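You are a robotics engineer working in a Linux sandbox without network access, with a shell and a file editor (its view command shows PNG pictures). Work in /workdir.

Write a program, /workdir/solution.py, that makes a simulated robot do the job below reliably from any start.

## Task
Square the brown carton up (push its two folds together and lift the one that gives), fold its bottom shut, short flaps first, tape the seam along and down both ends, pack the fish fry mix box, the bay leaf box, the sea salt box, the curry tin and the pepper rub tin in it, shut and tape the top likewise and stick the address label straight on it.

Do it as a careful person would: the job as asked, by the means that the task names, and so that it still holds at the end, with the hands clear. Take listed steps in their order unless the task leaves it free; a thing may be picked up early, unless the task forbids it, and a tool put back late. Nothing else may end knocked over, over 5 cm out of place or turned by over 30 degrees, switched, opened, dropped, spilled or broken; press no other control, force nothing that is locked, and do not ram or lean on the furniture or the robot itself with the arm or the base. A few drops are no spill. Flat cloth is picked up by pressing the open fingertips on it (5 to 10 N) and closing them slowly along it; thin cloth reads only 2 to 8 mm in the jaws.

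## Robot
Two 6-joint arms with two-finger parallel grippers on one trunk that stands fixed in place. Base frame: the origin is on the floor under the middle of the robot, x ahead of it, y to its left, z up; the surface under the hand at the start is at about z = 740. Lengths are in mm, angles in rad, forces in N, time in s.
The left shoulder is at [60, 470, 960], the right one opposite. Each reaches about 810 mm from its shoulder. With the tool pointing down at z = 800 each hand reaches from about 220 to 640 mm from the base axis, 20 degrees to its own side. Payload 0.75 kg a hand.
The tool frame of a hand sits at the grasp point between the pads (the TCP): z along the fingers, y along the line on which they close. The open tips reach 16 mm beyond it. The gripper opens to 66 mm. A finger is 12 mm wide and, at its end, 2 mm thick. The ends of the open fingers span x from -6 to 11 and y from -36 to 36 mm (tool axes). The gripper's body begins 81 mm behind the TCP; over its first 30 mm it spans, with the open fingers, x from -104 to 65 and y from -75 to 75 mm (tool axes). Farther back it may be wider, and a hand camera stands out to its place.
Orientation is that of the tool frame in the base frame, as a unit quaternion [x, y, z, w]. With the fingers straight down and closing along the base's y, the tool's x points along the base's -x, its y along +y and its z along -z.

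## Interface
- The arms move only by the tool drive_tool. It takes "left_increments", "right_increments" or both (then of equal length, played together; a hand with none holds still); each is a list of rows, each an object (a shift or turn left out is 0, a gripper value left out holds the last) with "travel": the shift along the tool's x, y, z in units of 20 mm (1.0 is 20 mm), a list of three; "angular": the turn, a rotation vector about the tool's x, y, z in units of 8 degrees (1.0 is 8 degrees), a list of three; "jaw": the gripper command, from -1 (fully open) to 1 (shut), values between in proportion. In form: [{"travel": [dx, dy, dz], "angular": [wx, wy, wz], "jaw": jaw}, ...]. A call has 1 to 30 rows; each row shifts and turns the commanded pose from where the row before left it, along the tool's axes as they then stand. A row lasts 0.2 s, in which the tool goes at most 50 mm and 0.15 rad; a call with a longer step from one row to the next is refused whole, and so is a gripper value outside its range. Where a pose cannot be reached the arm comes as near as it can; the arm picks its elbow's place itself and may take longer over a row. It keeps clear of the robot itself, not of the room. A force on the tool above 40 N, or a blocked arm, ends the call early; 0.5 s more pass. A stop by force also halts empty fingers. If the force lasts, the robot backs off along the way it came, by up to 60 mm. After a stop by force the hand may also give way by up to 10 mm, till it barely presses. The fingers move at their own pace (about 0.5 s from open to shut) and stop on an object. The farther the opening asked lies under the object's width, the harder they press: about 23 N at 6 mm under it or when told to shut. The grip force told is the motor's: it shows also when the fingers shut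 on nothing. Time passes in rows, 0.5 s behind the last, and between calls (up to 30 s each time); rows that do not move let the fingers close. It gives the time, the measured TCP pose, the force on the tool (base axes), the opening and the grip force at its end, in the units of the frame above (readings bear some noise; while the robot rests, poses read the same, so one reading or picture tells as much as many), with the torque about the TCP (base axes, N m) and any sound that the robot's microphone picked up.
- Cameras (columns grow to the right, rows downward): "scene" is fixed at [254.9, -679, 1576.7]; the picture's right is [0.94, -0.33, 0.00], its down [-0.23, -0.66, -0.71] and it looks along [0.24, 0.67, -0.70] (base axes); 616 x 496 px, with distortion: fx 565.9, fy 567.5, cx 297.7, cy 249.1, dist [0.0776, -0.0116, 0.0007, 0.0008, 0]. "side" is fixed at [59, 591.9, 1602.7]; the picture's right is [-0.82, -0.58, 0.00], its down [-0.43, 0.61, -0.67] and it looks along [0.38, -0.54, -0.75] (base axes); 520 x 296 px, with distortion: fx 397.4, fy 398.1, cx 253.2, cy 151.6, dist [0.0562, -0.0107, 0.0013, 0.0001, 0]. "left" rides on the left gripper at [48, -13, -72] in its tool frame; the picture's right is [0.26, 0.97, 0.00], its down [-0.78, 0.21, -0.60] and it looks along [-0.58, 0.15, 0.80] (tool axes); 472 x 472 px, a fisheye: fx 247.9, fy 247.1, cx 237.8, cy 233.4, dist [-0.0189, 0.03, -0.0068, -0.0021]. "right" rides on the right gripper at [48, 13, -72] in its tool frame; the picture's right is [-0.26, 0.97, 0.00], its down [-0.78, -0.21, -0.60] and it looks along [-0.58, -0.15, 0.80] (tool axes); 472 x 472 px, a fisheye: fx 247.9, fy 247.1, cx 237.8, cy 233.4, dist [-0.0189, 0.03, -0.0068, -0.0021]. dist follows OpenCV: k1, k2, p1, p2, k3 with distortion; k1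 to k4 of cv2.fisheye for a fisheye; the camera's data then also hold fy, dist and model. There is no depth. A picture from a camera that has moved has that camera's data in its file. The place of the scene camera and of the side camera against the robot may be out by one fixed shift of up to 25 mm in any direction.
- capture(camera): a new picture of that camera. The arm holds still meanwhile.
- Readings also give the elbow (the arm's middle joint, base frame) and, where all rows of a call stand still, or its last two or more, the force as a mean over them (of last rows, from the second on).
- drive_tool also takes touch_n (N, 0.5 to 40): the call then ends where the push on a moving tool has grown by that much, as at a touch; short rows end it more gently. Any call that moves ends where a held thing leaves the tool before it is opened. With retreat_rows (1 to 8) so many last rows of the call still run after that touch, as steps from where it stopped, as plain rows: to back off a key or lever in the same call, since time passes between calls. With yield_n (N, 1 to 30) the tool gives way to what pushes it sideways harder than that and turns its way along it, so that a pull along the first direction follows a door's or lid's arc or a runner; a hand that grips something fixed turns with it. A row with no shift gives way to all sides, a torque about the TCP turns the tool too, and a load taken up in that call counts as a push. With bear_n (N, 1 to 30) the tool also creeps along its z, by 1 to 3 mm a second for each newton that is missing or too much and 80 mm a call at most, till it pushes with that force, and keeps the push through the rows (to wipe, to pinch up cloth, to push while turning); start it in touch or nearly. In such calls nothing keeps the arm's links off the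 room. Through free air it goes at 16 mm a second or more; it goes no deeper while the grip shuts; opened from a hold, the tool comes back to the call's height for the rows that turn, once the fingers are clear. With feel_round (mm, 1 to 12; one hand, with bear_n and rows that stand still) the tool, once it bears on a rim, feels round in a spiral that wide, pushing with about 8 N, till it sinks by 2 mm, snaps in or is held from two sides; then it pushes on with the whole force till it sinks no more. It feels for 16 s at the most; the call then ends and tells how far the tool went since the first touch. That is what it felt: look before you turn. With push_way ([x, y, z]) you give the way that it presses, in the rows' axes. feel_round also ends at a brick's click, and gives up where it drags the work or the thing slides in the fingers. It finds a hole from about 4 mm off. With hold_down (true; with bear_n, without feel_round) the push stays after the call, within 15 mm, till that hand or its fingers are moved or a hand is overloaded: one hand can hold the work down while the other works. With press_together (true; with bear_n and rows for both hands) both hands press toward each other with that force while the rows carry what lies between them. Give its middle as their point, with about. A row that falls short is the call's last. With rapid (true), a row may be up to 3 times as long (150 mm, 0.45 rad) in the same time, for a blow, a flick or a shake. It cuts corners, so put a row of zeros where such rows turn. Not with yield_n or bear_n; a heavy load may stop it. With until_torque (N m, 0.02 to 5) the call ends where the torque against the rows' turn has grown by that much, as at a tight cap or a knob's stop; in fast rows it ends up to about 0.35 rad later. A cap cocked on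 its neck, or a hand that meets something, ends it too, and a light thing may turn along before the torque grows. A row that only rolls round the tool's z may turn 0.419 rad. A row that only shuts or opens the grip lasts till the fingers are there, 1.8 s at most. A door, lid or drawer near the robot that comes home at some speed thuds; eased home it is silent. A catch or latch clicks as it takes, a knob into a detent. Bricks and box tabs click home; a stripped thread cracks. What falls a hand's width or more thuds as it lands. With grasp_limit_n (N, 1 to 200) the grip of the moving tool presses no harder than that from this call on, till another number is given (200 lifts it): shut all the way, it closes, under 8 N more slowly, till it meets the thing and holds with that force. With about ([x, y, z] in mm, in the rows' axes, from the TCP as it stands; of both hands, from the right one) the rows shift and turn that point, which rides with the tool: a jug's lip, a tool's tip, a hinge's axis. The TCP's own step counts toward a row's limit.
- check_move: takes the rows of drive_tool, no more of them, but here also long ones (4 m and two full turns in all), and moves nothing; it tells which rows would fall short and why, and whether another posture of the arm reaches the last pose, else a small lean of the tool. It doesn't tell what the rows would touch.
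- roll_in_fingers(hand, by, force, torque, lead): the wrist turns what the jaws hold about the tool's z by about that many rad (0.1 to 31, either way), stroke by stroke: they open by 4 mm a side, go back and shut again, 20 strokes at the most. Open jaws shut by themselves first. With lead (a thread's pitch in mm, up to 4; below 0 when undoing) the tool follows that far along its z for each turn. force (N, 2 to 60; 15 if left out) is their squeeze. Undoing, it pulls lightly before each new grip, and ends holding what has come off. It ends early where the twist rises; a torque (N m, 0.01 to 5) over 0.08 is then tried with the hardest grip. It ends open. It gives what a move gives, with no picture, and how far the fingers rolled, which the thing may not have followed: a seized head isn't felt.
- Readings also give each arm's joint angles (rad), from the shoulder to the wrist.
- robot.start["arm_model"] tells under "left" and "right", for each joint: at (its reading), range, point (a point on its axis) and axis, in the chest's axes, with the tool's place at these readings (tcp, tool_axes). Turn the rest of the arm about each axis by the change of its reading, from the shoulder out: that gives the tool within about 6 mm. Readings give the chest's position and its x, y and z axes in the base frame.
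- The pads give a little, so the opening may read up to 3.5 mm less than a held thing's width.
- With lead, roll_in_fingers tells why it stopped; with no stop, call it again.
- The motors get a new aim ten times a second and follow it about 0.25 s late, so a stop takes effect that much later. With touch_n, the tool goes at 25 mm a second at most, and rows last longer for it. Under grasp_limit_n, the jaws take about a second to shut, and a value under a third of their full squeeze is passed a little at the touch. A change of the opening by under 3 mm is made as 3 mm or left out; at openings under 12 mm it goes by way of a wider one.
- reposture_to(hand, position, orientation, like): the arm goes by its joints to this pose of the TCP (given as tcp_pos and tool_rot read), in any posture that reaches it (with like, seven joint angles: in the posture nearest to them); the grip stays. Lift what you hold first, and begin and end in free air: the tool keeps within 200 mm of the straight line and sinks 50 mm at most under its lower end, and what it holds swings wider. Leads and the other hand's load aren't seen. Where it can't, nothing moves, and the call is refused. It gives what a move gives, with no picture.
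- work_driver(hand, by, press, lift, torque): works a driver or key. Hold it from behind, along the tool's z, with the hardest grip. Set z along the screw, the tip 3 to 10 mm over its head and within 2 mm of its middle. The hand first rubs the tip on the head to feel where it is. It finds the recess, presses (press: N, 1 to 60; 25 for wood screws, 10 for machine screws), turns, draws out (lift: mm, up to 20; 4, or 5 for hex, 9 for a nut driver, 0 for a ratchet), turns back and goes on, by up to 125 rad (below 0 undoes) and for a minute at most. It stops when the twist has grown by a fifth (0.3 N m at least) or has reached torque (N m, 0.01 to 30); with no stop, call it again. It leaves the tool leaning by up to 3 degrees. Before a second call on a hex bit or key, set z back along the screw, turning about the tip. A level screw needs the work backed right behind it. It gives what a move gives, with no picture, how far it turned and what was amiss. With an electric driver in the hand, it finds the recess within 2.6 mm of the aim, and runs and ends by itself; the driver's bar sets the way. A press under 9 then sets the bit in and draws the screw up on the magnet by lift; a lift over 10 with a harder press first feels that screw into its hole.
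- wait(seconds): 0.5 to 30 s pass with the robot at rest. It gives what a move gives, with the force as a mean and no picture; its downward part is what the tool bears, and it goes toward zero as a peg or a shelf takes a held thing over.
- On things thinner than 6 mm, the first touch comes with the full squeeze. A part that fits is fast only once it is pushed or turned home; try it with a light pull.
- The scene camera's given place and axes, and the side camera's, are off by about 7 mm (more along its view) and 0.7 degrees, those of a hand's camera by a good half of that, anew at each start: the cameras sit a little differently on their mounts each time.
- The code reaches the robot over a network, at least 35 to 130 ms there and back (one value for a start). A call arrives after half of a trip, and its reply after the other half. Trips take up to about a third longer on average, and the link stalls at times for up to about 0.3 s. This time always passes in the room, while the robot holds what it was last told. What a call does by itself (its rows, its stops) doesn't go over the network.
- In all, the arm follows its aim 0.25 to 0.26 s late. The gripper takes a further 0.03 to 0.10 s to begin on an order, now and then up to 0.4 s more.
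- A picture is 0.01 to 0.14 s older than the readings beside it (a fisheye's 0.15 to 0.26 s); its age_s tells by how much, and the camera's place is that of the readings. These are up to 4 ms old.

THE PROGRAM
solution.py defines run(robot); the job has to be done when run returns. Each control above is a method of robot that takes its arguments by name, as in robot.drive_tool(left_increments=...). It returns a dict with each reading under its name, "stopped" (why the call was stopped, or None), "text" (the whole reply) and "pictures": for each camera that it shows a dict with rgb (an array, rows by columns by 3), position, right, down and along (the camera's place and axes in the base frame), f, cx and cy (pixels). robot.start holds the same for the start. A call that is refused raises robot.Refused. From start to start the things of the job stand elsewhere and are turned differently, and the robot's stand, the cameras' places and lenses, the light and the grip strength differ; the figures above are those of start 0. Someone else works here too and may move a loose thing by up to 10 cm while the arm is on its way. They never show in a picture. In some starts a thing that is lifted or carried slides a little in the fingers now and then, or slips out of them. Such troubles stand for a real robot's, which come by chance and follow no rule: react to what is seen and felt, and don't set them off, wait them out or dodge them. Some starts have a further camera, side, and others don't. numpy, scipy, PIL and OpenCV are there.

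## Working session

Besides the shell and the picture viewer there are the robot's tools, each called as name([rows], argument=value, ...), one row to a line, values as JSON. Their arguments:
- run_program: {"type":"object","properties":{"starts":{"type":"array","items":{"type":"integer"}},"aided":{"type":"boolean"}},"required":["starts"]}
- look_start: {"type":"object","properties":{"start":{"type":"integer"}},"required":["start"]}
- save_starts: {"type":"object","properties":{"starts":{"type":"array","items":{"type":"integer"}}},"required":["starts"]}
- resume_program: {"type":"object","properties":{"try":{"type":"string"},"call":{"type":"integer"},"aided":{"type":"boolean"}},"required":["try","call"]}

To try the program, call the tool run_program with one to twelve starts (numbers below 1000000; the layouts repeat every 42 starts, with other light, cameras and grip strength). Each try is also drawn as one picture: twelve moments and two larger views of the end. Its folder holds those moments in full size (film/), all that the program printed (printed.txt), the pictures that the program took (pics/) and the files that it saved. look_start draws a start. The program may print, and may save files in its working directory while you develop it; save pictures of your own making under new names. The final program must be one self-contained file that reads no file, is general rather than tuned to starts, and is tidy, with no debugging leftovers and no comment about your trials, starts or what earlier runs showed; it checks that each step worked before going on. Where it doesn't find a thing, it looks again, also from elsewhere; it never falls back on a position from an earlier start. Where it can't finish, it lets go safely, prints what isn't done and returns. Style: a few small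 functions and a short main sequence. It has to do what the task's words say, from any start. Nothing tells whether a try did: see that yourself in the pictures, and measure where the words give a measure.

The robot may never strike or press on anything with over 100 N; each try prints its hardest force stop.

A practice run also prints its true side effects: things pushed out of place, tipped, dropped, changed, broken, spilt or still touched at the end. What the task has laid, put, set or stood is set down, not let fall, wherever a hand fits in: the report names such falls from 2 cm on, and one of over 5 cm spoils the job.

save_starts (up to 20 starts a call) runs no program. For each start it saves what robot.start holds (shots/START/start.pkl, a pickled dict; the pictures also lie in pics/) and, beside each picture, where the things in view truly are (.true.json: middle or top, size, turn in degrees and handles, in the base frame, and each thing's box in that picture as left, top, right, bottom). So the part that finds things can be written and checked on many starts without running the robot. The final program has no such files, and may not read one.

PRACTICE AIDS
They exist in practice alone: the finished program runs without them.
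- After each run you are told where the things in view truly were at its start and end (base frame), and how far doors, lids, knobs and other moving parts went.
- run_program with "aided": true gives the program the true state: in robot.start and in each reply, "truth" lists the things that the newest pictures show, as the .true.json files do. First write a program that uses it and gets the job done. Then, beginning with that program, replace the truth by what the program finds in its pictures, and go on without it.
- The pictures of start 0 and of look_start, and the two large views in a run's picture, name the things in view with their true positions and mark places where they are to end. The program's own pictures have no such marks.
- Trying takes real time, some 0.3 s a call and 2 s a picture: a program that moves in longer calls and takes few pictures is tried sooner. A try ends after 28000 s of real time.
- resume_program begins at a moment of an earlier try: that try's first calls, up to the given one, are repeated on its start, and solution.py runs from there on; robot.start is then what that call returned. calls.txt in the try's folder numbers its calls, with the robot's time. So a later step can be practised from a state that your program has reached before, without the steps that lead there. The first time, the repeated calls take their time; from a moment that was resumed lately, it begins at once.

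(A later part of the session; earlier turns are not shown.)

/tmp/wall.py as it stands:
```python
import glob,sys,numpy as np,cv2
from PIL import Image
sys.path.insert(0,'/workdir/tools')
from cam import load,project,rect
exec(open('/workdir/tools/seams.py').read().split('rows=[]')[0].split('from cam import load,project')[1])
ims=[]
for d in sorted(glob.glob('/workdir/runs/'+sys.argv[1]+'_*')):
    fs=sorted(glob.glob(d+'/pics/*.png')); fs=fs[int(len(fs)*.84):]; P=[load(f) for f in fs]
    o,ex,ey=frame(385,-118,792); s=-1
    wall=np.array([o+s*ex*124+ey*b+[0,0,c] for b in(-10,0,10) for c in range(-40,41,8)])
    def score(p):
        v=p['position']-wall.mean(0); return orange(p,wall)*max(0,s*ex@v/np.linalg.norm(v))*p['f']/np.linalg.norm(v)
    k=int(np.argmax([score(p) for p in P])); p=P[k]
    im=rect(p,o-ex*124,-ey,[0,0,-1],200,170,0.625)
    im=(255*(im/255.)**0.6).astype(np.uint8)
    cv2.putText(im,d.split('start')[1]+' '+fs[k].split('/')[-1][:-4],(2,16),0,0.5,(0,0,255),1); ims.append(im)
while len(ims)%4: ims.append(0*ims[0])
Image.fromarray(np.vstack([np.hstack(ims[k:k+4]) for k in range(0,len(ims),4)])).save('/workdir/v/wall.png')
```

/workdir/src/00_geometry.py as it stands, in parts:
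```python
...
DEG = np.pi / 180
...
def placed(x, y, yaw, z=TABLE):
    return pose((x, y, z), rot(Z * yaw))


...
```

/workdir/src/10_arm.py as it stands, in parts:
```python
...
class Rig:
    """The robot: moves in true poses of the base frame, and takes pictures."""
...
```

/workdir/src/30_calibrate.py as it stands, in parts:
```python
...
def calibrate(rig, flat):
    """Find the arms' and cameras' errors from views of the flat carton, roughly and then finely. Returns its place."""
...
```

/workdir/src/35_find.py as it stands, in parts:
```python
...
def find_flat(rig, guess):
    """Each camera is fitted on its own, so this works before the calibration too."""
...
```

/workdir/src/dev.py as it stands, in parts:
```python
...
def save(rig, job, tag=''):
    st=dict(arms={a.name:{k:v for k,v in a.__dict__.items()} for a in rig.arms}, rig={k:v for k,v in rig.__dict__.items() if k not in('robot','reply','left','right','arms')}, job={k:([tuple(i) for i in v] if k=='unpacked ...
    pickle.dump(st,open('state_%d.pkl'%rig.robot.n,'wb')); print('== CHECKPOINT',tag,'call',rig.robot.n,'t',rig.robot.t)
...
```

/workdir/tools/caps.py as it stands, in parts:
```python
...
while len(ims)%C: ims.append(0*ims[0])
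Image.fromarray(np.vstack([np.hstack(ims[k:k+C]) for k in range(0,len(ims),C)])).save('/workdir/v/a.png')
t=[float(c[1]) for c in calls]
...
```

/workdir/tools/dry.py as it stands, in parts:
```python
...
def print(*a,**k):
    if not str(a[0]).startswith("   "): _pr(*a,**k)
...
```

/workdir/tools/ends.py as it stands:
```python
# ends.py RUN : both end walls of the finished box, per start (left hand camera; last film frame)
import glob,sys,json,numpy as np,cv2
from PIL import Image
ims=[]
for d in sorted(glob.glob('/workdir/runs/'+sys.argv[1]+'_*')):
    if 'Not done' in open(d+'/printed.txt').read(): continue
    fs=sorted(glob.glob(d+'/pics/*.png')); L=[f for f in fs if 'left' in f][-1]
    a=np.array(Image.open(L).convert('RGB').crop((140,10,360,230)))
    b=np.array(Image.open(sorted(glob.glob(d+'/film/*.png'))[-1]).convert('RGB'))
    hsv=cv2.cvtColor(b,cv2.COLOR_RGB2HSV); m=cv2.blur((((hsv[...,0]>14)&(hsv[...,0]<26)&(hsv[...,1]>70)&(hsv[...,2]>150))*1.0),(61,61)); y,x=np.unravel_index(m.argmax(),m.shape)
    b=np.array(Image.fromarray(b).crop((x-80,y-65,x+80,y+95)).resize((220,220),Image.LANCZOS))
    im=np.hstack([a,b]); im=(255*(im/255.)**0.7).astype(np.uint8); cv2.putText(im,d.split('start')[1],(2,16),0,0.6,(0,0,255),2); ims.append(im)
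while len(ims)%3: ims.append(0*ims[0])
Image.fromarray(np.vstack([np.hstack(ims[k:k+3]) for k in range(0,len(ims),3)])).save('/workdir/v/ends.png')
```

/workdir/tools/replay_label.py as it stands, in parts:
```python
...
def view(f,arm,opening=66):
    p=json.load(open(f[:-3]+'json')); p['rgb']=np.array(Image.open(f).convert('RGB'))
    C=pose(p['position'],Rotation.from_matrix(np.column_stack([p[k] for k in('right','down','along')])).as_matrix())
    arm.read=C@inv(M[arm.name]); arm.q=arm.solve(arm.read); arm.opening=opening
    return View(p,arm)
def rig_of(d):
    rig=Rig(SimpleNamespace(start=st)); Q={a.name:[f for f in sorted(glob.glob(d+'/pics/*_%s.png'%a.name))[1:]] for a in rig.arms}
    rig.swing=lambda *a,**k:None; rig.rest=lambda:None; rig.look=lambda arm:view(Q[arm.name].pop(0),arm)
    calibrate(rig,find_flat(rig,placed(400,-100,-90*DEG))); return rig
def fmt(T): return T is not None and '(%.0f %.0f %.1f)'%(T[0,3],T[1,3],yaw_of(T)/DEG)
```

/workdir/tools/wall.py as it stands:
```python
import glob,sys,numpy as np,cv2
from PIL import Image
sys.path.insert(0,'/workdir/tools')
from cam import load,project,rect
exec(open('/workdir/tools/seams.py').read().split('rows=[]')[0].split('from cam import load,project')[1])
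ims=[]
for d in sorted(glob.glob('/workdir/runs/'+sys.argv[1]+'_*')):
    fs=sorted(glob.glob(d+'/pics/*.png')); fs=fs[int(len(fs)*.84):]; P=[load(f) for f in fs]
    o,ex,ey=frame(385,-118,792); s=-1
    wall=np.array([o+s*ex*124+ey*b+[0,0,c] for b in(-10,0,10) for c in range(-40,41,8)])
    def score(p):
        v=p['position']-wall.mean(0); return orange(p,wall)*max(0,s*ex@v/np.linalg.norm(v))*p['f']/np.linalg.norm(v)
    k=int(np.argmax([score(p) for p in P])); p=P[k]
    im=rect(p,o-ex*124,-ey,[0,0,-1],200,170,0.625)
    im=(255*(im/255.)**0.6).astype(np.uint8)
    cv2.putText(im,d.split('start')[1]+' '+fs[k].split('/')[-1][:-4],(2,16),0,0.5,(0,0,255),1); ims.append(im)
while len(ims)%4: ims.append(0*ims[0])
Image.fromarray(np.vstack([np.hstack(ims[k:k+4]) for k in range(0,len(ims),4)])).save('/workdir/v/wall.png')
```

```bash
cd /workdir; ls src; cat src/3[0-4]*.py | grep -n "def calibrate" -B75 -A70; cat runs/139_start475/printed.txt; ls runs/139_start475/pics/*.png | xargs -n1 basename | tr '\n' ' '; (python3 tools/ends.py 139 & python3 tools/wall.py 139 & python3 tools/bottoms.py 139 & wait) 2>&1 | tail
```

```text
00_geometry.py
10_arm.py
20_vision.py
25_match.py
30_calibrate.py
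35_find.py
40_square.py
45_flaps.py
48_carry.py
50_gun.py
60_pack.py
70_label.py
90_main.py
dev.py
57-        if ok.sum() < 20:
58-            return None
59-        fit = least_squares(
60-            lambda x: np.r_[((camera(x).project(points[ok]) - found[ok]) * normal[ok]).sum(1), x[:3] / 30, x[3:] / 0.1],
61-            x, loss="cauchy", f_scale=max(0.4, reach / 6), x_scale=[1, 1, 1, 0.003, 0.003, 0.003])
62-        x = fit.x
63-    if (abs(fit.fun) < 0.7).sum() < max(70, 0.7 * ok.sum()):
64-        return None
65-    return camera(x).T, fit.jac.T @ fit.jac
66-
67-
68-def rough_sight(view, guess):
69-    return sight_flat(view, match([view], FLAT, guess, (70, 70, 0, 0, 0, 18))[0], 26)
70-
71-
72-def solve_calibration(rig, sights, flat):
73-    """Fit both arms' terms and the flat carton's place to the sights. Returns the place and each sight's misfit."""
74-    n = len(SPREAD)
75-    floor = np.diag([0.7] * 3 + [0.1 * DEG] * 3) ** 2
76-    for _ in range(4):
77-        H = np.diag(np.r_[SPREAD, SPREAD, 100, 100, 1] ** -2.0)
78-        g = -H @ np.r_[rig.left.terms, rig.right.terms, 0, 0, 0]
79-        misfits = []
80-        for arm, view, relative, information in sights:
81-            view.recalibrate(arm)
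82-            believed, seen = view.T, flat @ relative
83-            error = np.r_[(seen - believed)[:3, 3], rotvec(seen @ inv(believed))]
84-            lever = np.block([[np.eye(3), -skew((believed - view.tool)[:3, 3])], [np.zeros((3, 3)), np.eye(3)]])
85-            A = np.zeros((6, 2 * n + 3))
86-            first = rig.arms.index(arm) * n
87-            A[:, first:first + n] = np.hstack([lever @ arm.basis(view.q), np.kron(np.eye(2), believed[:3, :3])])
88-            A[:2, -3:-1], A[:, -1] = -np.eye(2), -np.r_[np.cross(Z, (seen - flat)[:3, 3]), Z]
89-            B = np.kron(np.eye(2), flat[:3, :3])
90-            W = np.linalg.inv(B @ np.linalg.inv(information) @ B.T * 0.5 + floor)
91-            misfits.append(np.sqrt(error @ W @ error / 6))
92-            H, g = H + A.T @ W @ A, g + A.T @ W @ error
93-        step = np.linalg.solve(H, g)
94-        rig.left.terms, rig.right.terms = rig.left.terms + step[:n], rig.right.terms + step[n:2 * n]
95-        flat = placed(*(flat[:2, 3] + step[-3:-1]), yaw_of(flat) + step[-1])
96-    return flat, np.array(misfits)
97-
98-
99-def gaze(eye, target, roll, tilt=0.5):
100-    """Tool pose that aims the hand's camera from about `eye` at `target`; at roll 0 the camera is uppermost."""
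101-    along = unit(np.subtract(target, eye))
102-    return tool(eye, along, np.cross(along, Z)) @ turn(Z, roll) @ turn(Y, tilt) @ shift(-48, 0, 72)
103-
104-
105-def calibration_poses(arm, target):
106-    """Varied poses, high over the table, from which the hand's camera sees the whole flat carton."""
107-    poses = []
108-    for x, y, z, roll in ((380, 200, 1130, 0), (330, 330, 1030, -50), (470, 260, 1050, -80), (430, 150, 1150, -130),
109-                          (300, 220, 1060, 40), (400, 310, 1000, 80), (470, 210, 1100, 120), (340, 150, 1130, 150),
110-                          (420, 250, 1020, 20), (300, 290, 1120, -20)):
111-        eye = np.array([x, arm.side * y + 0.5 * target[1], z])
112-        poses.append(gaze(eye, target, arm.side * roll * DEG))
113-    return poses
114-
115-
116-def agree(rig, views, sights, flat, least):
117-    """Calibrate on the views' sights, without the few that do not fit. Returns the flat carton's place."""
118-    sights = [(arm, view, *sight) for (arm, view), sight in zip(views, sights) if sight]
119-    for _ in range(6):
120-        if min(sum(sight[0] is arm for sight in sights) for arm in rig.arms) < least:
121-            break
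122-        flat, misfits = solve_calibration(rig, sights, flat)
123-        print("   sights", [sum(sight[0] is arm for sight in sights) for arm in rig.arms], np.sort(misfits)[-3:].round(1))
124-        if max(misfits) < 2.5:
125-            return flat
126-        del sights[np.argmax(misfits)]
127-    for arm in rig.arms:
128-        arm.terms = 0 * arm.terms
129-    raise Failed("the views of the flat carton do not agree")
130-
131-
132:def calibrate(rig, flat):
133-    """Find the arms' and cameras' errors from views of the flat carton, roughly and then finely. Returns its place."""
134-    views = [pair for poses in zip(*[calibration_poses(arm, flat[:3, 3]) for arm in rig.arms])
135-             for pair in views_from(rig, dict(zip(rig.arms, poses))).items()]
136-    flat = agree(rig, views, [rough_sight(view, flat) for _, view in views], flat, 3)
137-    for arm, view in views:
138-        view.recalibrate(arm)
139-    return agree(rig, views, [sight_flat(view, flat, 12) for _, view in views], flat, 5)
Trouble in looking round: the views of the flat carton do not agree
Trouble in looking round: the views of the flat carton do not agree
Trouble in looking round: the views of the flat carton do not agree
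Trouble in looking round: the views of the flat carton do not agree
Trouble in looking round: the views of the flat carton do not agree
Not done: looking round, squaring the carton up, folding the short bottom flaps, folding the long bottom flaps, taping the bottom, turning the carton over, packing item 1, packing item 2, packing item 3, packing item 4, packing item 5, folding the short top flaps, folding the long top flaps, taping the top, sticking the label on, putting the tape gun back, checking the label
000_left.png 000_right.png 000_scene.png 000_side.png 003_left.png 004_right.png 008_left.png 009_right.png 012_left.png 013_right.png 017_left.png 018_right.png 023_left.png 024_right.png 029_left.png 030_right.png 034_left.png 035_right.png 038_right.png 042_left.png 043_right.png 046_left.png 048_right.png 058_left.png 059_right.png 063_left.png 064_right.png 067_left.png 068_right.png 072_left.png 073_right.png 078_left.png 079_right.png 084_left.png 085_right.png 089_left.png 090_right.png 093_right.png 097_left.png 098_right.png 101_left.png 102_right.png 111_left.png 112_right.png 116_left.png 117_right.png 120_left.png 121_right.png 124_left.png 125_right.png 130_left.png 131_right.png 136_left.png 137_right.png 140_left.png 141_right.png 145_right.png 148_left.png 149_right.png 152_left.png 153_right.png 162_left.png 163_right.png 166_left.png 167_right.png 171_left.png 172_right.png 175_left.png 176_right.png 181_left.png 182_right.png 186_left.png 187_right.png 191_left.png 192_right.png 195_right.png 198_left.png 199_right.png 202_left.png 203_right.png 211_left.png 212_right.png 216_left.png 217_right.png 220_left.png 221_right.png 224_left.png 225_right.png 230_left.png 231_right.png 235_left.png 236_right.png 239_left.png 240_right.png 244_right.png 247_left.png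 248_right.png 251_left.png 252_right.png 
```

View /workdir/runs/139_start475/film.png

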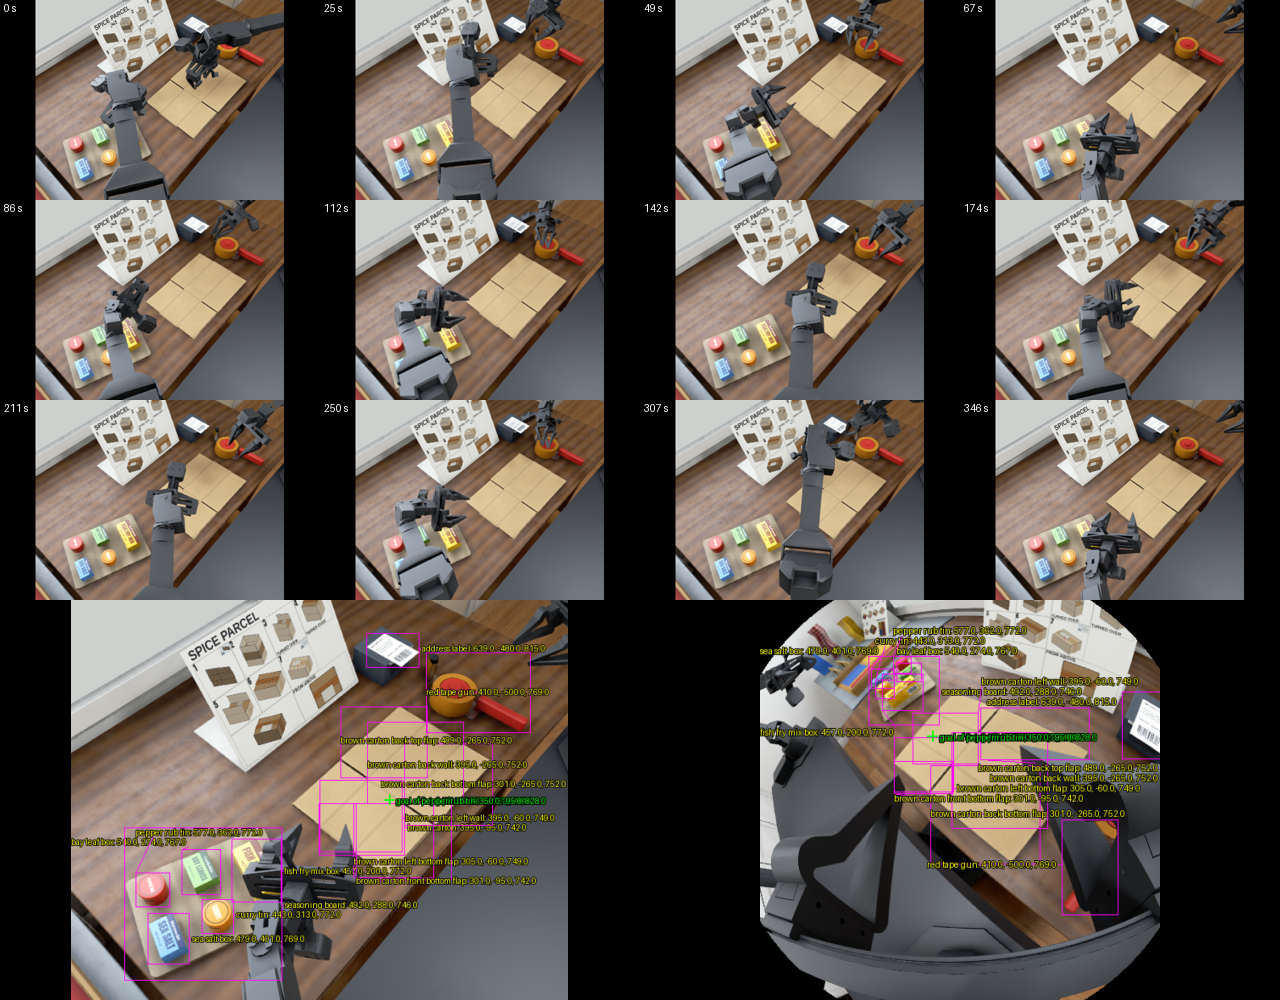

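```bash
cd /workdir && sed -n 1,66p src/30_calibrate.py; grep -n "def look_round" -A22 src/90_main.py; cat > /tmp/c.py <<'E'
exec(open('/workdir/tools/replay_label.py').read())
d='/workdir/runs/139_start475'
rig=Rig(SimpleNamespace(start=st)); Q={a.name:[f for f in sorted(glob.glob(d+'/pics/*_%s.png'%a.name))[1:]] for a in rig.arms}
rig.swing=lambda *a,**k:None; rig.rest=lambda:None; rig.look=lambda arm:view(Q[arm.name].pop(0),arm)
flat=find_flat(rig,placed(400,-100,-90*DEG)); print(fmt(flat))
_agree=agree
def agree(rig,views,sights,flat,least):
    print([(a.name[0],bool(s)) for (a,v),s in zip(views,sights)],least)
    global VV,SS,FF; VV,SS,FF=views,sights,flat
    return _agree(rig,views,sights,flat,least)
_sc=solve_calibration
def solve_calibration(*a):
    f,m=_sc(*a); print(fmt(f),m.round(1)); return f,m
try: calibrate(rig,flat)
except Exception as e: print(e)
ims=[]
for (a,v),s in zip(VV,SS):
    im=v.rgb.copy(); cv2.putText(im,a.name+' '+str(bool(s)),(10,30),0,1,(255,0,0),2); ims.append(cv2.resize(im,(300,300)))
ims+= [0*ims[0]]*(20-len(ims))
Image.fromarray(np.vstack([np.hstack(ims[i:i+5]) for i in range(0,20,5)])).save('/workdir/v/a.png')
E
timeout 100 python3 /tmp/c.py
```

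```text
# ---------------------------------------------------------------- the flat carton and self-calibration

def flat_edges():
    """Points on the flat carton's top face: place, inward direction, and kind (0 rim, 1 slot, 2 crease)."""
    lines = []
    for s in (1, -1):
        lines += [((-110, s * 131.5, 6.9), (42, s * 131.5, 12.7), -s * Y, 0),
                  ((58, s * 135.5, 13.5), (282, s * 135.5, 13), -s * Y, 0),
                  ((287, s * 55, 12.5), (287, s * 130, 12.5), -X, 0),
                  ((-117, s * 55, 6.5), (-117, s * 125, 6.5), X, 0),
                  ((50, s * 55, 13), (50, s * 125, 13), X, 1),
                  ((-110, s * 46.5, 6.9), (42, s * 46.5, 12.7), Y, 2),
                  ((58, s * 50.5, 13.5), (282, s * 50.5, 13), Y, 2)]
    points = np.vstack([np.linspace(a, b, 14) for a, b, _, _ in lines]) - 85 * X
    return points, np.repeat([line[2] for line in lines], 14, 0), np.repeat([line[3] for line in lines], 14)


def profiles(view, image, points, inward, along, reach):
    """An image sampled across edges: the profiles, their offsets, and the pixels with their normals."""
    pixels = view.project(points)
    tangent = view.project(points + along) - pixels
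    tangent /= np.linalg.norm(tangent, axis=1, keepdims=True) + 1e-9
    normal = tangent[:, ::-1] * [-1, 1]
    normal *= np.where((normal * (view.project(points + inward) - pixels)).sum(1) < 0, -1, 1)[:, None]
    offsets = np.arange(-reach - 2, reach + 2.01, 0.25)
    across = pixels[:, None] + offsets[:, None] * normal[:, None]
    values = np.mean([sample(image, across + d * tangent[:, None]) for d in range(-2, 3)], axis=0)
    return values, offsets[8:-8], pixels, normal


def gripper_mask(view):
    """Where a picture is dull and grey, as the robot is."""
    rgb = cv2.GaussianBlur(view.rgb, (0, 0), 1).astype(np.float32)
    dull = (rgb[..., 0] - rgb[..., 2] < 12) & (rgb[..., 1] < 150)
    return cv2.dilate(cv2.morphologyEx(dull.astype(np.uint8), cv2.MORPH_OPEN, np.ones((7, 7))), np.ones((9, 9)))


def sight_flat(view, flat, reach):
    """Camera pose relative to the flat carton, with the information matrix of (shift, turn), or None."""
    grey = cv2.GaussianBlur(view.rgb[..., :2].mean(-1).astype(np.float32), (0, 0), 0.7)
    hidden, (points, inward, kind) = gripper_mask(view), flat_edges()
    start, x = inv(flat) @ view.T, np.zeros(6)

    def camera(x):
        return view.moved(pose(start[:3, 3] + x[:3], rot(x[3:]) @ start[:3, :3]))

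    card = np.median(sample(grey, camera(x).project(points + 25 * inward)))
    for reach in [r for r in (26, 22, 18, 12, 8, 4, 2.5, 2.5) if r <= reach]:
        values, offsets, pixels, normal = profiles(camera(x), grey, points, inward, np.cross(inward, Z), reach)
        step = (values[:, 12:-4] - values[:, 4:-12]) * ((values[:, 16:] > 0.75 * card) | (reach <= 4))
        line = (values[:, :-16] + values[:, 16:]) / 2 - values[:, 8:-8]
        score = np.where((kind == 0)[:, None], step, line)
        found = pixels + offsets[score.argmax(1), None] * normal
        ok = (score.max(1) > np.where(kind == 2, 3, 18)) & view.inside(found) & ((kind == 0) | (reach <= 4))
        ok &= sample(hidden, found) == 0
        if ok.sum() < 20:
            return None
        fit = least_squares(
            lambda x: np.r_[((camera(x).project(points[ok]) - found[ok]) * normal[ok]).sum(1), x[:3] / 30, x[3:] / 0.1],
            x, loss="cauchy", f_scale=max(0.4, reach / 6), x_scale=[1, 1, 1, 0.003, 0.003, 0.003])
        x = fit.x
    if (abs(fit.fun) < 0.7).sum() < max(70, 0.7 * ok.sum()):
        return None
    return camera(x).T, fit.jac.T @ fit.jac

6:def look_round(rig, job):
7-    job.flat = calibrate(rig, find_flat(rig, placed(400, -100, -90 * DEG)))
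8-    front = apply(job.flat, (-85, 0, 0))[:2]
9-    job.spot = np.array([np.clip(front[0] + 70, 365, 415), -100])
10-    job.label = placed(*front + (260, -395), -88 * DEG)
11-    job.gun = find(rig, GUN, placed(*front + (18, -400), 0), [rig.right])
12-    job.parking = parking_place(rig.right, job.flat, job.gun)
13-
14-
15-def taping_spot(job):
16-    return placed(min(job.spot[0], 392), -142 if job.box[2, 3] > TOP_UP else -118, 144 * DEG, job.box[2, 3])
17-
18-
19-def square_up(rig, job):
20-    job.flat = find_flat(rig, job.flat)
21-    place_gun(rig, job, parking_place(rig.right, job.flat, job.gun))
22-    line, spot = find_flat(rig, job.flat) @ shift(y=GRIP_LINE), placed(*job.spot, -90 * DEG)
23-    job.flat = clear_of_stand(line, spot)
24-    push = crack_open(rig, line, job.flat)
25-    stand_up(rig, job.flat, spot, push)
26-    job.folding_spot = placed(*job.spot, 95 * DEG, BOTTOM_UP)
27-    job.box = find_box(rig, job.folding_spot, OPEN)
28-
(386 -176 -91.3)
[('l', False), ('r', True), ('l', False), ('r', True), ('l', False), ('r', True), ('l', False), ('r', True), ('l', False), ('r', True), ('l', True), ('r', True), ('r', True), ('l', False), ('r', True), ('l', False), ('r', True)] 3
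the views of the flat carton do not agree
```

View /workdir/v/ends.png

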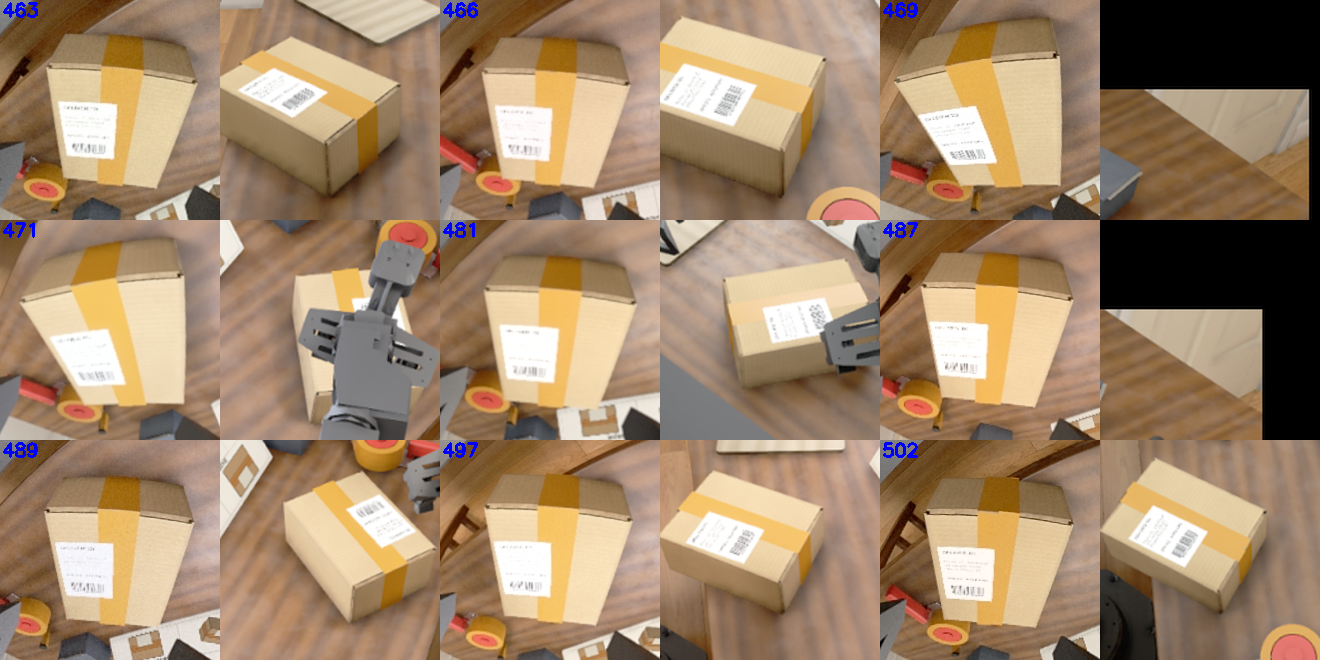

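View /workdir/v/wall.png

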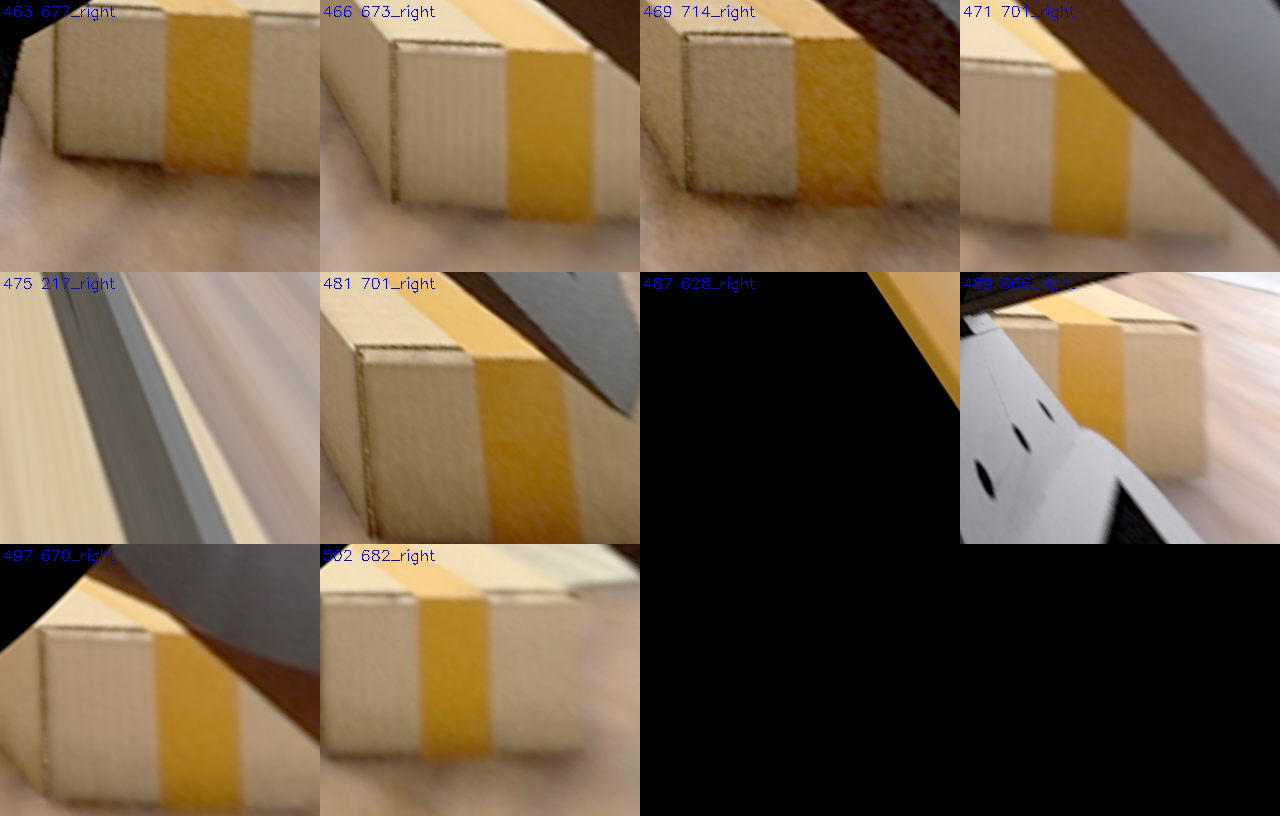

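View /workdir/v/bottoms.png

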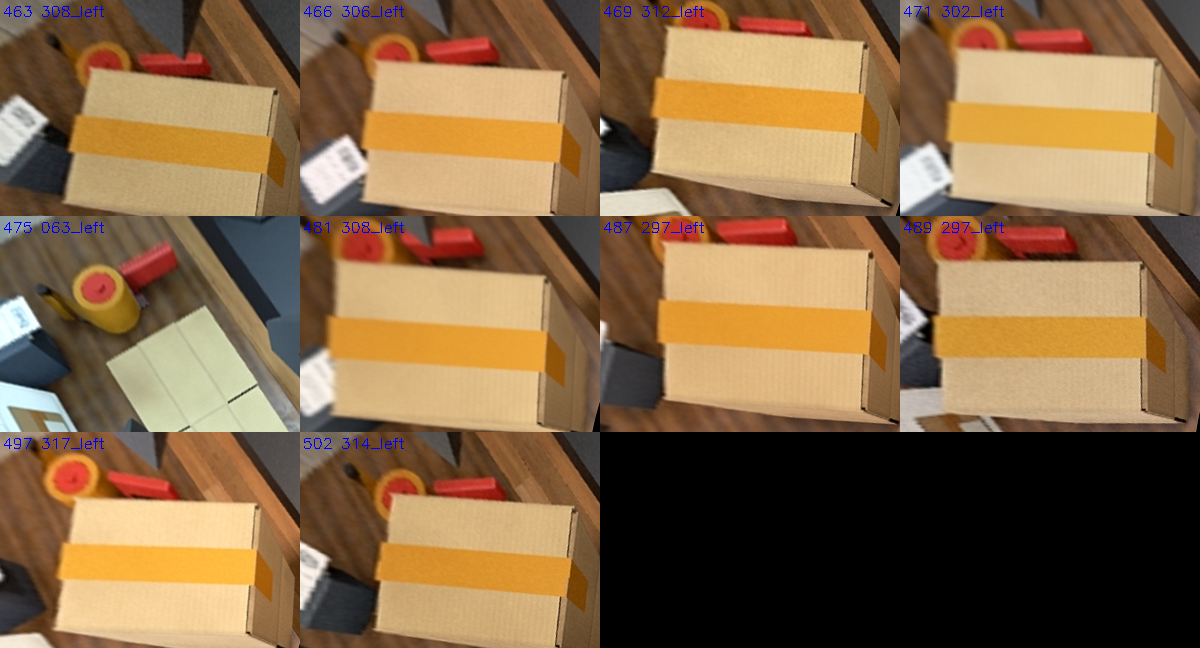

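```bash
cd /workdir; cat src/20_vision.py; grep -n "def look" -B2 -A12 src/10_arm.py src/2*.py; grep -n "class Rig" -A22 src/*.py; grep -n "class Arm" -A22 src/10_arm.py; ls shots | wc -l; ls runs/139_start502; ls runs/139_start502/film; ls -d runs/1[0-3]?_start* | wc -l
```

```text
# ---------------------------------------------------------------- pictures

class View:
    """A picture of a hand's fisheye camera, which is placed by the arm's calibration."""

    def __init__(self, picture, arm):
        self.rgb, self.read, self.q = np.asarray(picture["rgb"]), arm.read, arm.q
        axes = np.column_stack([picture[key] for key in ("right", "down", "along")])
        self.given = self.T = pose(picture["position"], Rotation.from_matrix(axes).as_matrix())
        self.focal = np.float32([picture["f"], picture["fy"]])
        self.centre, self.dist = np.float32([picture["cx"], picture["cy"]]), np.float32(picture["dist"][:4])
        clear = self.inside(np.moveaxis(np.indices(self.rgb.shape[1::-1]), 0, -1)).T & ~self.fingers(arm.opening)
        self.tones, self.colours = np.dstack([np.log(self.smooth() + 0.04), clear]), {}
        self.recalibrate(arm)

    def smooth(self):
        return cv2.GaussianBlur(self.rgb.astype(np.float32) / 255, (0, 0), 0.7)

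    def fingers(self, opening):
        """The pixels that the hand's own fingers hide."""
        finger = np.vstack([np.linspace((x, y, 18), (4 * x - 12, 8 * y + 2, -58), 12) for x in (-4, 12) for y in (-1, 4)])
        hidden = np.zeros(self.rgb.shape[:2], np.uint8)
        for side in 1, -1:
            points = (np.maximum(finger, (-99, -1, -99)) + (0, opening / 2, 0)) * (1, side, 1)
            cv2.fillConvexPoly(hidden, cv2.convexHull(self.project(apply(self.read, points)).astype(np.int32)), 1)
        return cv2.dilate(hidden, np.ones((9, 9))) > 0

    def likeness(self, colour):
        """How much each pixel is of a colour."""
        if colour not in self.colours:
            hue, saturation, value = cv2.split(cv2.cvtColor(self.smooth(), cv2.COLOR_RGB2HSV))
            hue = (hue + 60) % 360 - 60
            margins = (np.minimum(hue - colour[0], colour[1] - hue) / 7, (value - colour[4]) / 0.15,
                       np.minimum(saturation - colour[2], colour[3] - saturation) / 0.14)
            self.colours[colour] = np.clip(np.min(margins, axis=0) + 0.5, 0, 1)
        return self.colours[colour]

    def recalibrate(self, arm):
        self.tool = arm.corrected(self.read, self.q)
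        self.T = self.tool @ inv(self.read) @ self.given @ pose(arm.terms[-6:-3], rot(arm.terms[-3:]))

    def moved(self, T):
        view = copy(self)
        view.T = T
        return view

    def pixels(self, x, y, z):
        """Columns and rows of points in the camera's frame."""
        r = np.sqrt(x * x + y * y) + 1e-6
        t = np.arctan2(r, z)
        k, t2 = self.dist, np.minimum(t, 1.2) ** 2
        scale = np.minimum(t, 1.5) * (1 + t2 * (k[0] + t2 * (k[1] + t2 * (k[2] + t2 * k[3])))) / r
        return x * scale * self.focal[0] + self.centre[0], y * scale * self.focal[1] + self.centre[1]

    def project(self, points):
        return np.stack(self.pixels(*np.moveaxis(apply(inv(self.T), points), -1, 0)), -1)

    def inside(self, pixels):
        ok = ((pixels >= 3) & (pixels < np.array(self.rgb.shape[1::-1]) - 3)).all(-1)
        return ok & (np.linalg.norm(pixels - self.centre, axis=-1) < 252)

    def on_level(self, point, z):
        """Where the line of sight through a point meets a level."""
        ray = point - self.T[:3, 3]
        return point + ray * (z - point[2]) / ray[2]


def sample(image, pixels):
    """Values of an image at pixels given in an array of two or three dimensions."""
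    grid = np.asarray(pixels, np.float32).reshape(len(pixels), -1, 2)
    return cv2.remap(image, grid, None, cv2.INTER_LINEAR).reshape(pixels.shape[:-1] + image.shape[2:])
src/10_arm.py-235-        self.note(self.robot.wait(seconds=0.5))
src/10_arm.py-236-
src/10_arm.py:237:    def look(self, arm):
src/10_arm.py-238-        return View(self.robot.capture(camera=arm.name)["pictures"][arm.name], arm)
src/10_arm.py-239-
src/10_arm.py-240-    def back_off(self):
src/10_arm.py-241-        """Set down what a hand holds, and take the hands back and up."""
src/10_arm.py-242-        for arm in self.arms:
src/10_arm.py-243-            with suppress(Failed):
src/10_arm.py-244-                if arm.holding:
src/10_arm.py-245-                    self.lift(TABLE + 20 - arm.goal[2, 3], arm, speed=25, touch_n=8)
src/10_arm.py-246-            with suppress(Failed):
src/10_arm.py-247-                self.grip({arm: 66} if arm.holding else {arm: arm.opening + 1})
src/10_arm.py-248-                way = [shift(z=z) @ arm.goal @ shift(z=-40) for z in np.linspace(0, max(1040 - arm.goal[2, 3], 0), 6)]
src/10_arm.py-249-                self.move({arm: list(takewhile(lambda T: arm.slack(T) > 0, way))}, 100)
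src/10_arm.py:135:class Rig:
src/10_arm.py-136-    """The robot: moves in true poses of the base frame, and takes pictures."""
src/10_arm.py-137-
src/10_arm.py-138-    def __init__(self, robot):
src/10_arm.py-139-        self.robot, self.reply, self.sounds = robot, robot.start, []
src/10_arm.py-140-        self.left, self.right = Arm("left", 1, robot.start), Arm("right", -1, robot.start)
src/10_arm.py-141-        self.arms = (self.left, self.right)
src/10_arm.py-142-
src/10_arm.py-143-    def note(self, reply):
src/10_arm.py-144-        self.reply = reply
src/10_arm.py-145-        self.sounds += re.findall("[a-z]+", str(reply.get("heard") or ""))
src/10_arm.py-146-        for arm in self.arms:
src/10_arm.py-147-            arm.update(reply)
src/10_arm.py-148-        return reply["stopped"]
src/10_arm.py-149-
src/10_arm.py-150-    def send(self, aims, openings, options):
src/10_arm.py-151-        rows = {}
src/10_arm.py-152-        for arm, way in aims.items():
src/10_arm.py-153-            steps = [inv(A) @ B for A, B in zip([arm.aim] + way, way)]
src/10_arm.py-154-            rows[arm.name + "_increments"] = part = [
src/10_arm.py-155-                {"travel": list(step[:3, 3] / 20), "angular": list(rotvec(step) / (8 * DEG))} for step in steps]
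src/10_arm.py-156-            if arm in openings:
src/10_arm.py-157-                part[0]["jaw"] = jaw_for(openings[arm])
14:class Arm:
15-    """One arm: kinematics, its calibration and the pose that it was last told."""
16-
17-    def __init__(self, name, side, reply):
18-        self.name, self.side = name, side
19-        self.shoulder = np.array([60.0, 470.0 * side, 960.0])
20-        self.terms = np.zeros(len(SPREAD))
21-        self.update(reply)
22-        self.aim, self.shut = self.read, False
23-
24-    def update(self, reply):
25-        def value(key):
26-            return np.array(reply[f"{self.name}_{key}"], float)
27-        self.read = pose(value("tcp_pos"), Rotation.from_quat(value("tool_rot")).as_matrix())
28-        self.q = np.delete(value("joint angles"), 2)
29-        self.opening = float(value("opening"))
30-
31-    def chain(self, q):
32-        """Tool pose, and a point and the axis of each joint."""
33-        R, points, axes = np.eye(3), [self.shoulder], []
34-        links = ((0, 0, 0), (60, 0, 300), (0, 0, FOREARM), (0, 0, 0), (0, 0, 0), (0, 0, HAND))
35-        roll = -self.side * Z
36-        for angle, axis, link in zip(q, (roll, Y, Y, roll, Y, roll), links):
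42
calls.txt
film
film.png
pics
printed.txt
solution.py
00_0s.png
01_50s.png
02_100s.png
03_126s.png
04_181s.png
05_260s.png
06_365s.png
07_508s.png
08_695s.png
09_814s.png
10_955s.png
11_1064s.png
147
```

View /workdir/runs/139_start502/film.png

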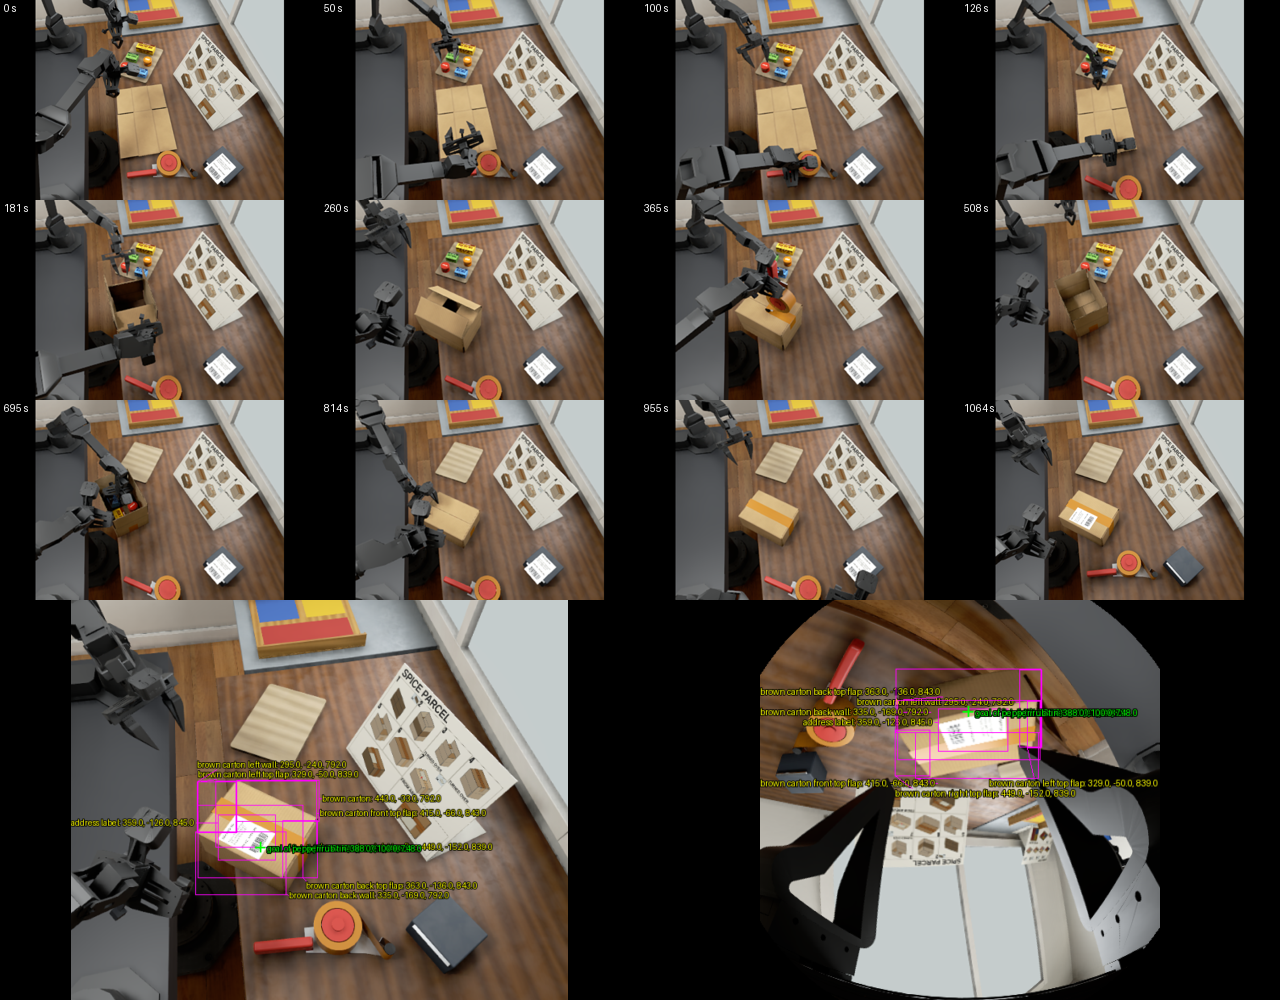

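View /workdir/v/a.png

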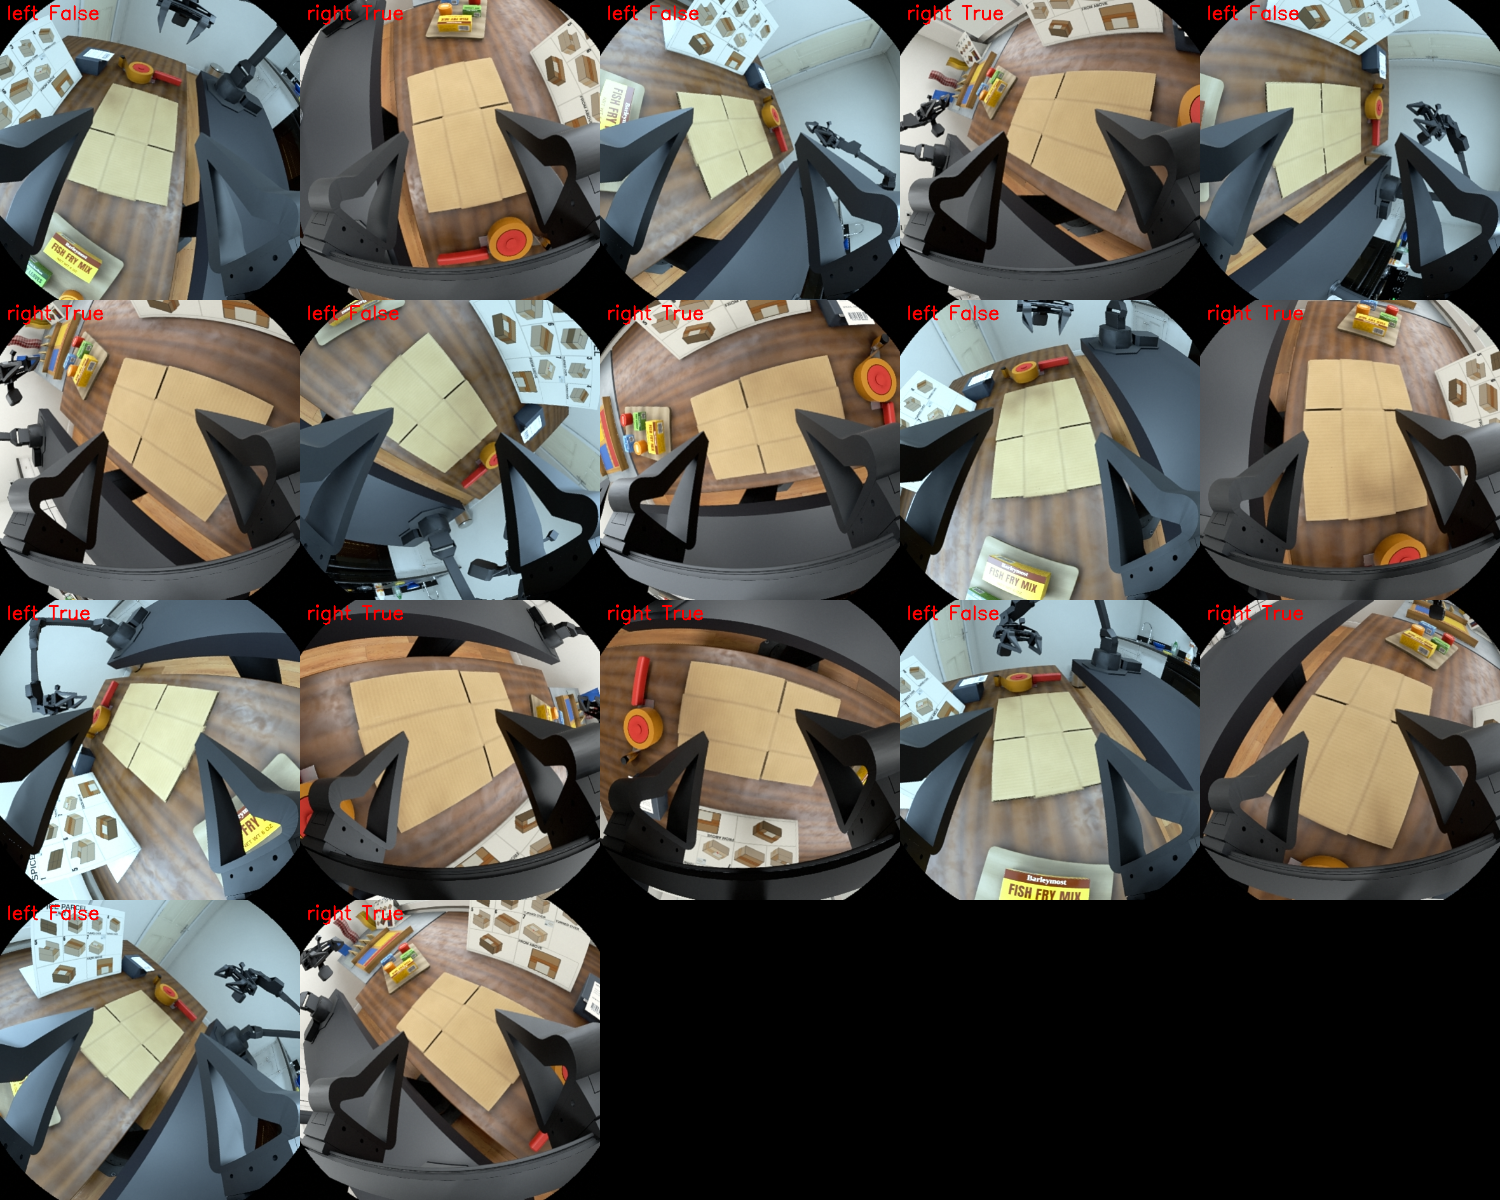

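```bash
cd /workdir && cat > /tmp/d.py <<'E'
import glob,numpy as np,re
from PIL import Image
seen={}
for f in sorted(glob.glob('runs/*_start*/pics/000_left.png')+glob.glob('runs/*_start*/pics/000_right.png')+glob.glob('shots/*/pics/000_left.png')+glob.glob('shots/*/pics/000_right.png')):
    m=re.search(r'(\d+)/pics/000_(\w+)',f); k=(int(m[1]),m[2])
    if k in seen: continue
    a=np.array(Image.open(f).convert('RGB')).astype(float); h,w,_=a.shape
    p=a[int(.91*h):int(.98*h),int(.35*w):int(.65*w)].reshape(-1,3)
    g=p.mean(0); seen[k]=(g[0]/g[1],g[2]/g[1],g[2]/g[0],g[1])
A=np.array(list(seen.values())); K=list(seen)
print(len(A)); print(np.percentile(A,[0,1,5,50,95,99,100],axis=0).round(3))
for j in(0,1,2):
    o=np.argsort(A[:,j]); print(j,[(K[i],A[i].round(2).tolist()) for i in list(o[:4])+list(o[-4:])])
print(seen[475,'left'],seen[475,'right'])
Image.fromarray(np.hstack([np.array(Image.open('runs/139_start475/pics/000_%s.png'%n).convert('RGB')) for n in('left','right')])).save('v/a.png')
E
python3 /tmp/d.py
```

```text
290
[[  0.842   0.72    0.54    2.069]
 [  0.914   0.78    0.663   5.814]
 [  0.954   0.903   0.838  19.774]
 [  1.005   0.977   0.973 195.72 ]
 [  1.079   1.025   1.074 231.815]
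 [  1.177   1.056   1.114 249.872]
 [  1.368   1.082   1.255 253.739]]
0 [((475, 'left'), [0.84, 1.06, 1.26, 231.41]), ((49, 'left'), [0.87, 1.08, 1.24, 232.3]), ((105, 'right'), [0.91, 1.01, 1.11, 171.0]), ((369, 'left'), [0.92, 1.01, 1.1, 216.22]), ((34, 'left'), [1.17, 0.78, 0.67, 10.2]), ((400, 'right'), [1.24, 0.76, 0.62, 7.19]), ((5, 'left'), [1.31, 0.72, 0.55, 9.89]), ((110, 'right'), [1.37, 0.74, 0.54, 5.9])]
1 [((5, 'left'), [1.31, 0.72, 0.55, 9.89]), ((110, 'right'), [1.37, 0.74, 0.54, 5.9]), ((400, 'right'), [1.24, 0.76, 0.62, 7.19]), ((34, 'left'), [1.17, 0.78, 0.67, 10.2]), ((8, 'left'), [0.95, 1.06, 1.11, 230.89]), ((475, 'left'), [0.84, 1.06, 1.26, 231.41]), ((489, 'left'), [0.98, 1.06, 1.08, 192.19]), ((49, 'left'), [0.87, 1.08, 1.24, 232.3])]
2 [((110, 'right'), [1.37, 0.74, 0.54, 5.9]), ((5, 'left'), [1.31, 0.72, 0.55, 9.89]), ((400, 'right'), [1.24, 0.76, 0.62, 7.19]), ((34, 'left'), [1.17, 0.78, 0.67, 10.2]), ((8, 'left'), [0.95, 1.06, 1.11, 230.89]), ((240, 'left'), [0.94, 1.05, 1.12, 220.47]), ((49, 'left'), [0.87, 1.08, 1.24, 232.3]), ((475, 'left'), [0.84, 1.06, 1.26, 231.41])]
(np.float64(0.8418435626038413), np.float64(1.0568453782308642), np.float64(1.2553940247069386), np.float64(231.4126370083817)) (np.float64(1.0179981634527089), np.float64(0.9023569023569025), np.float64(0.886403271393349), np.float64(3.5106382978723403))
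```

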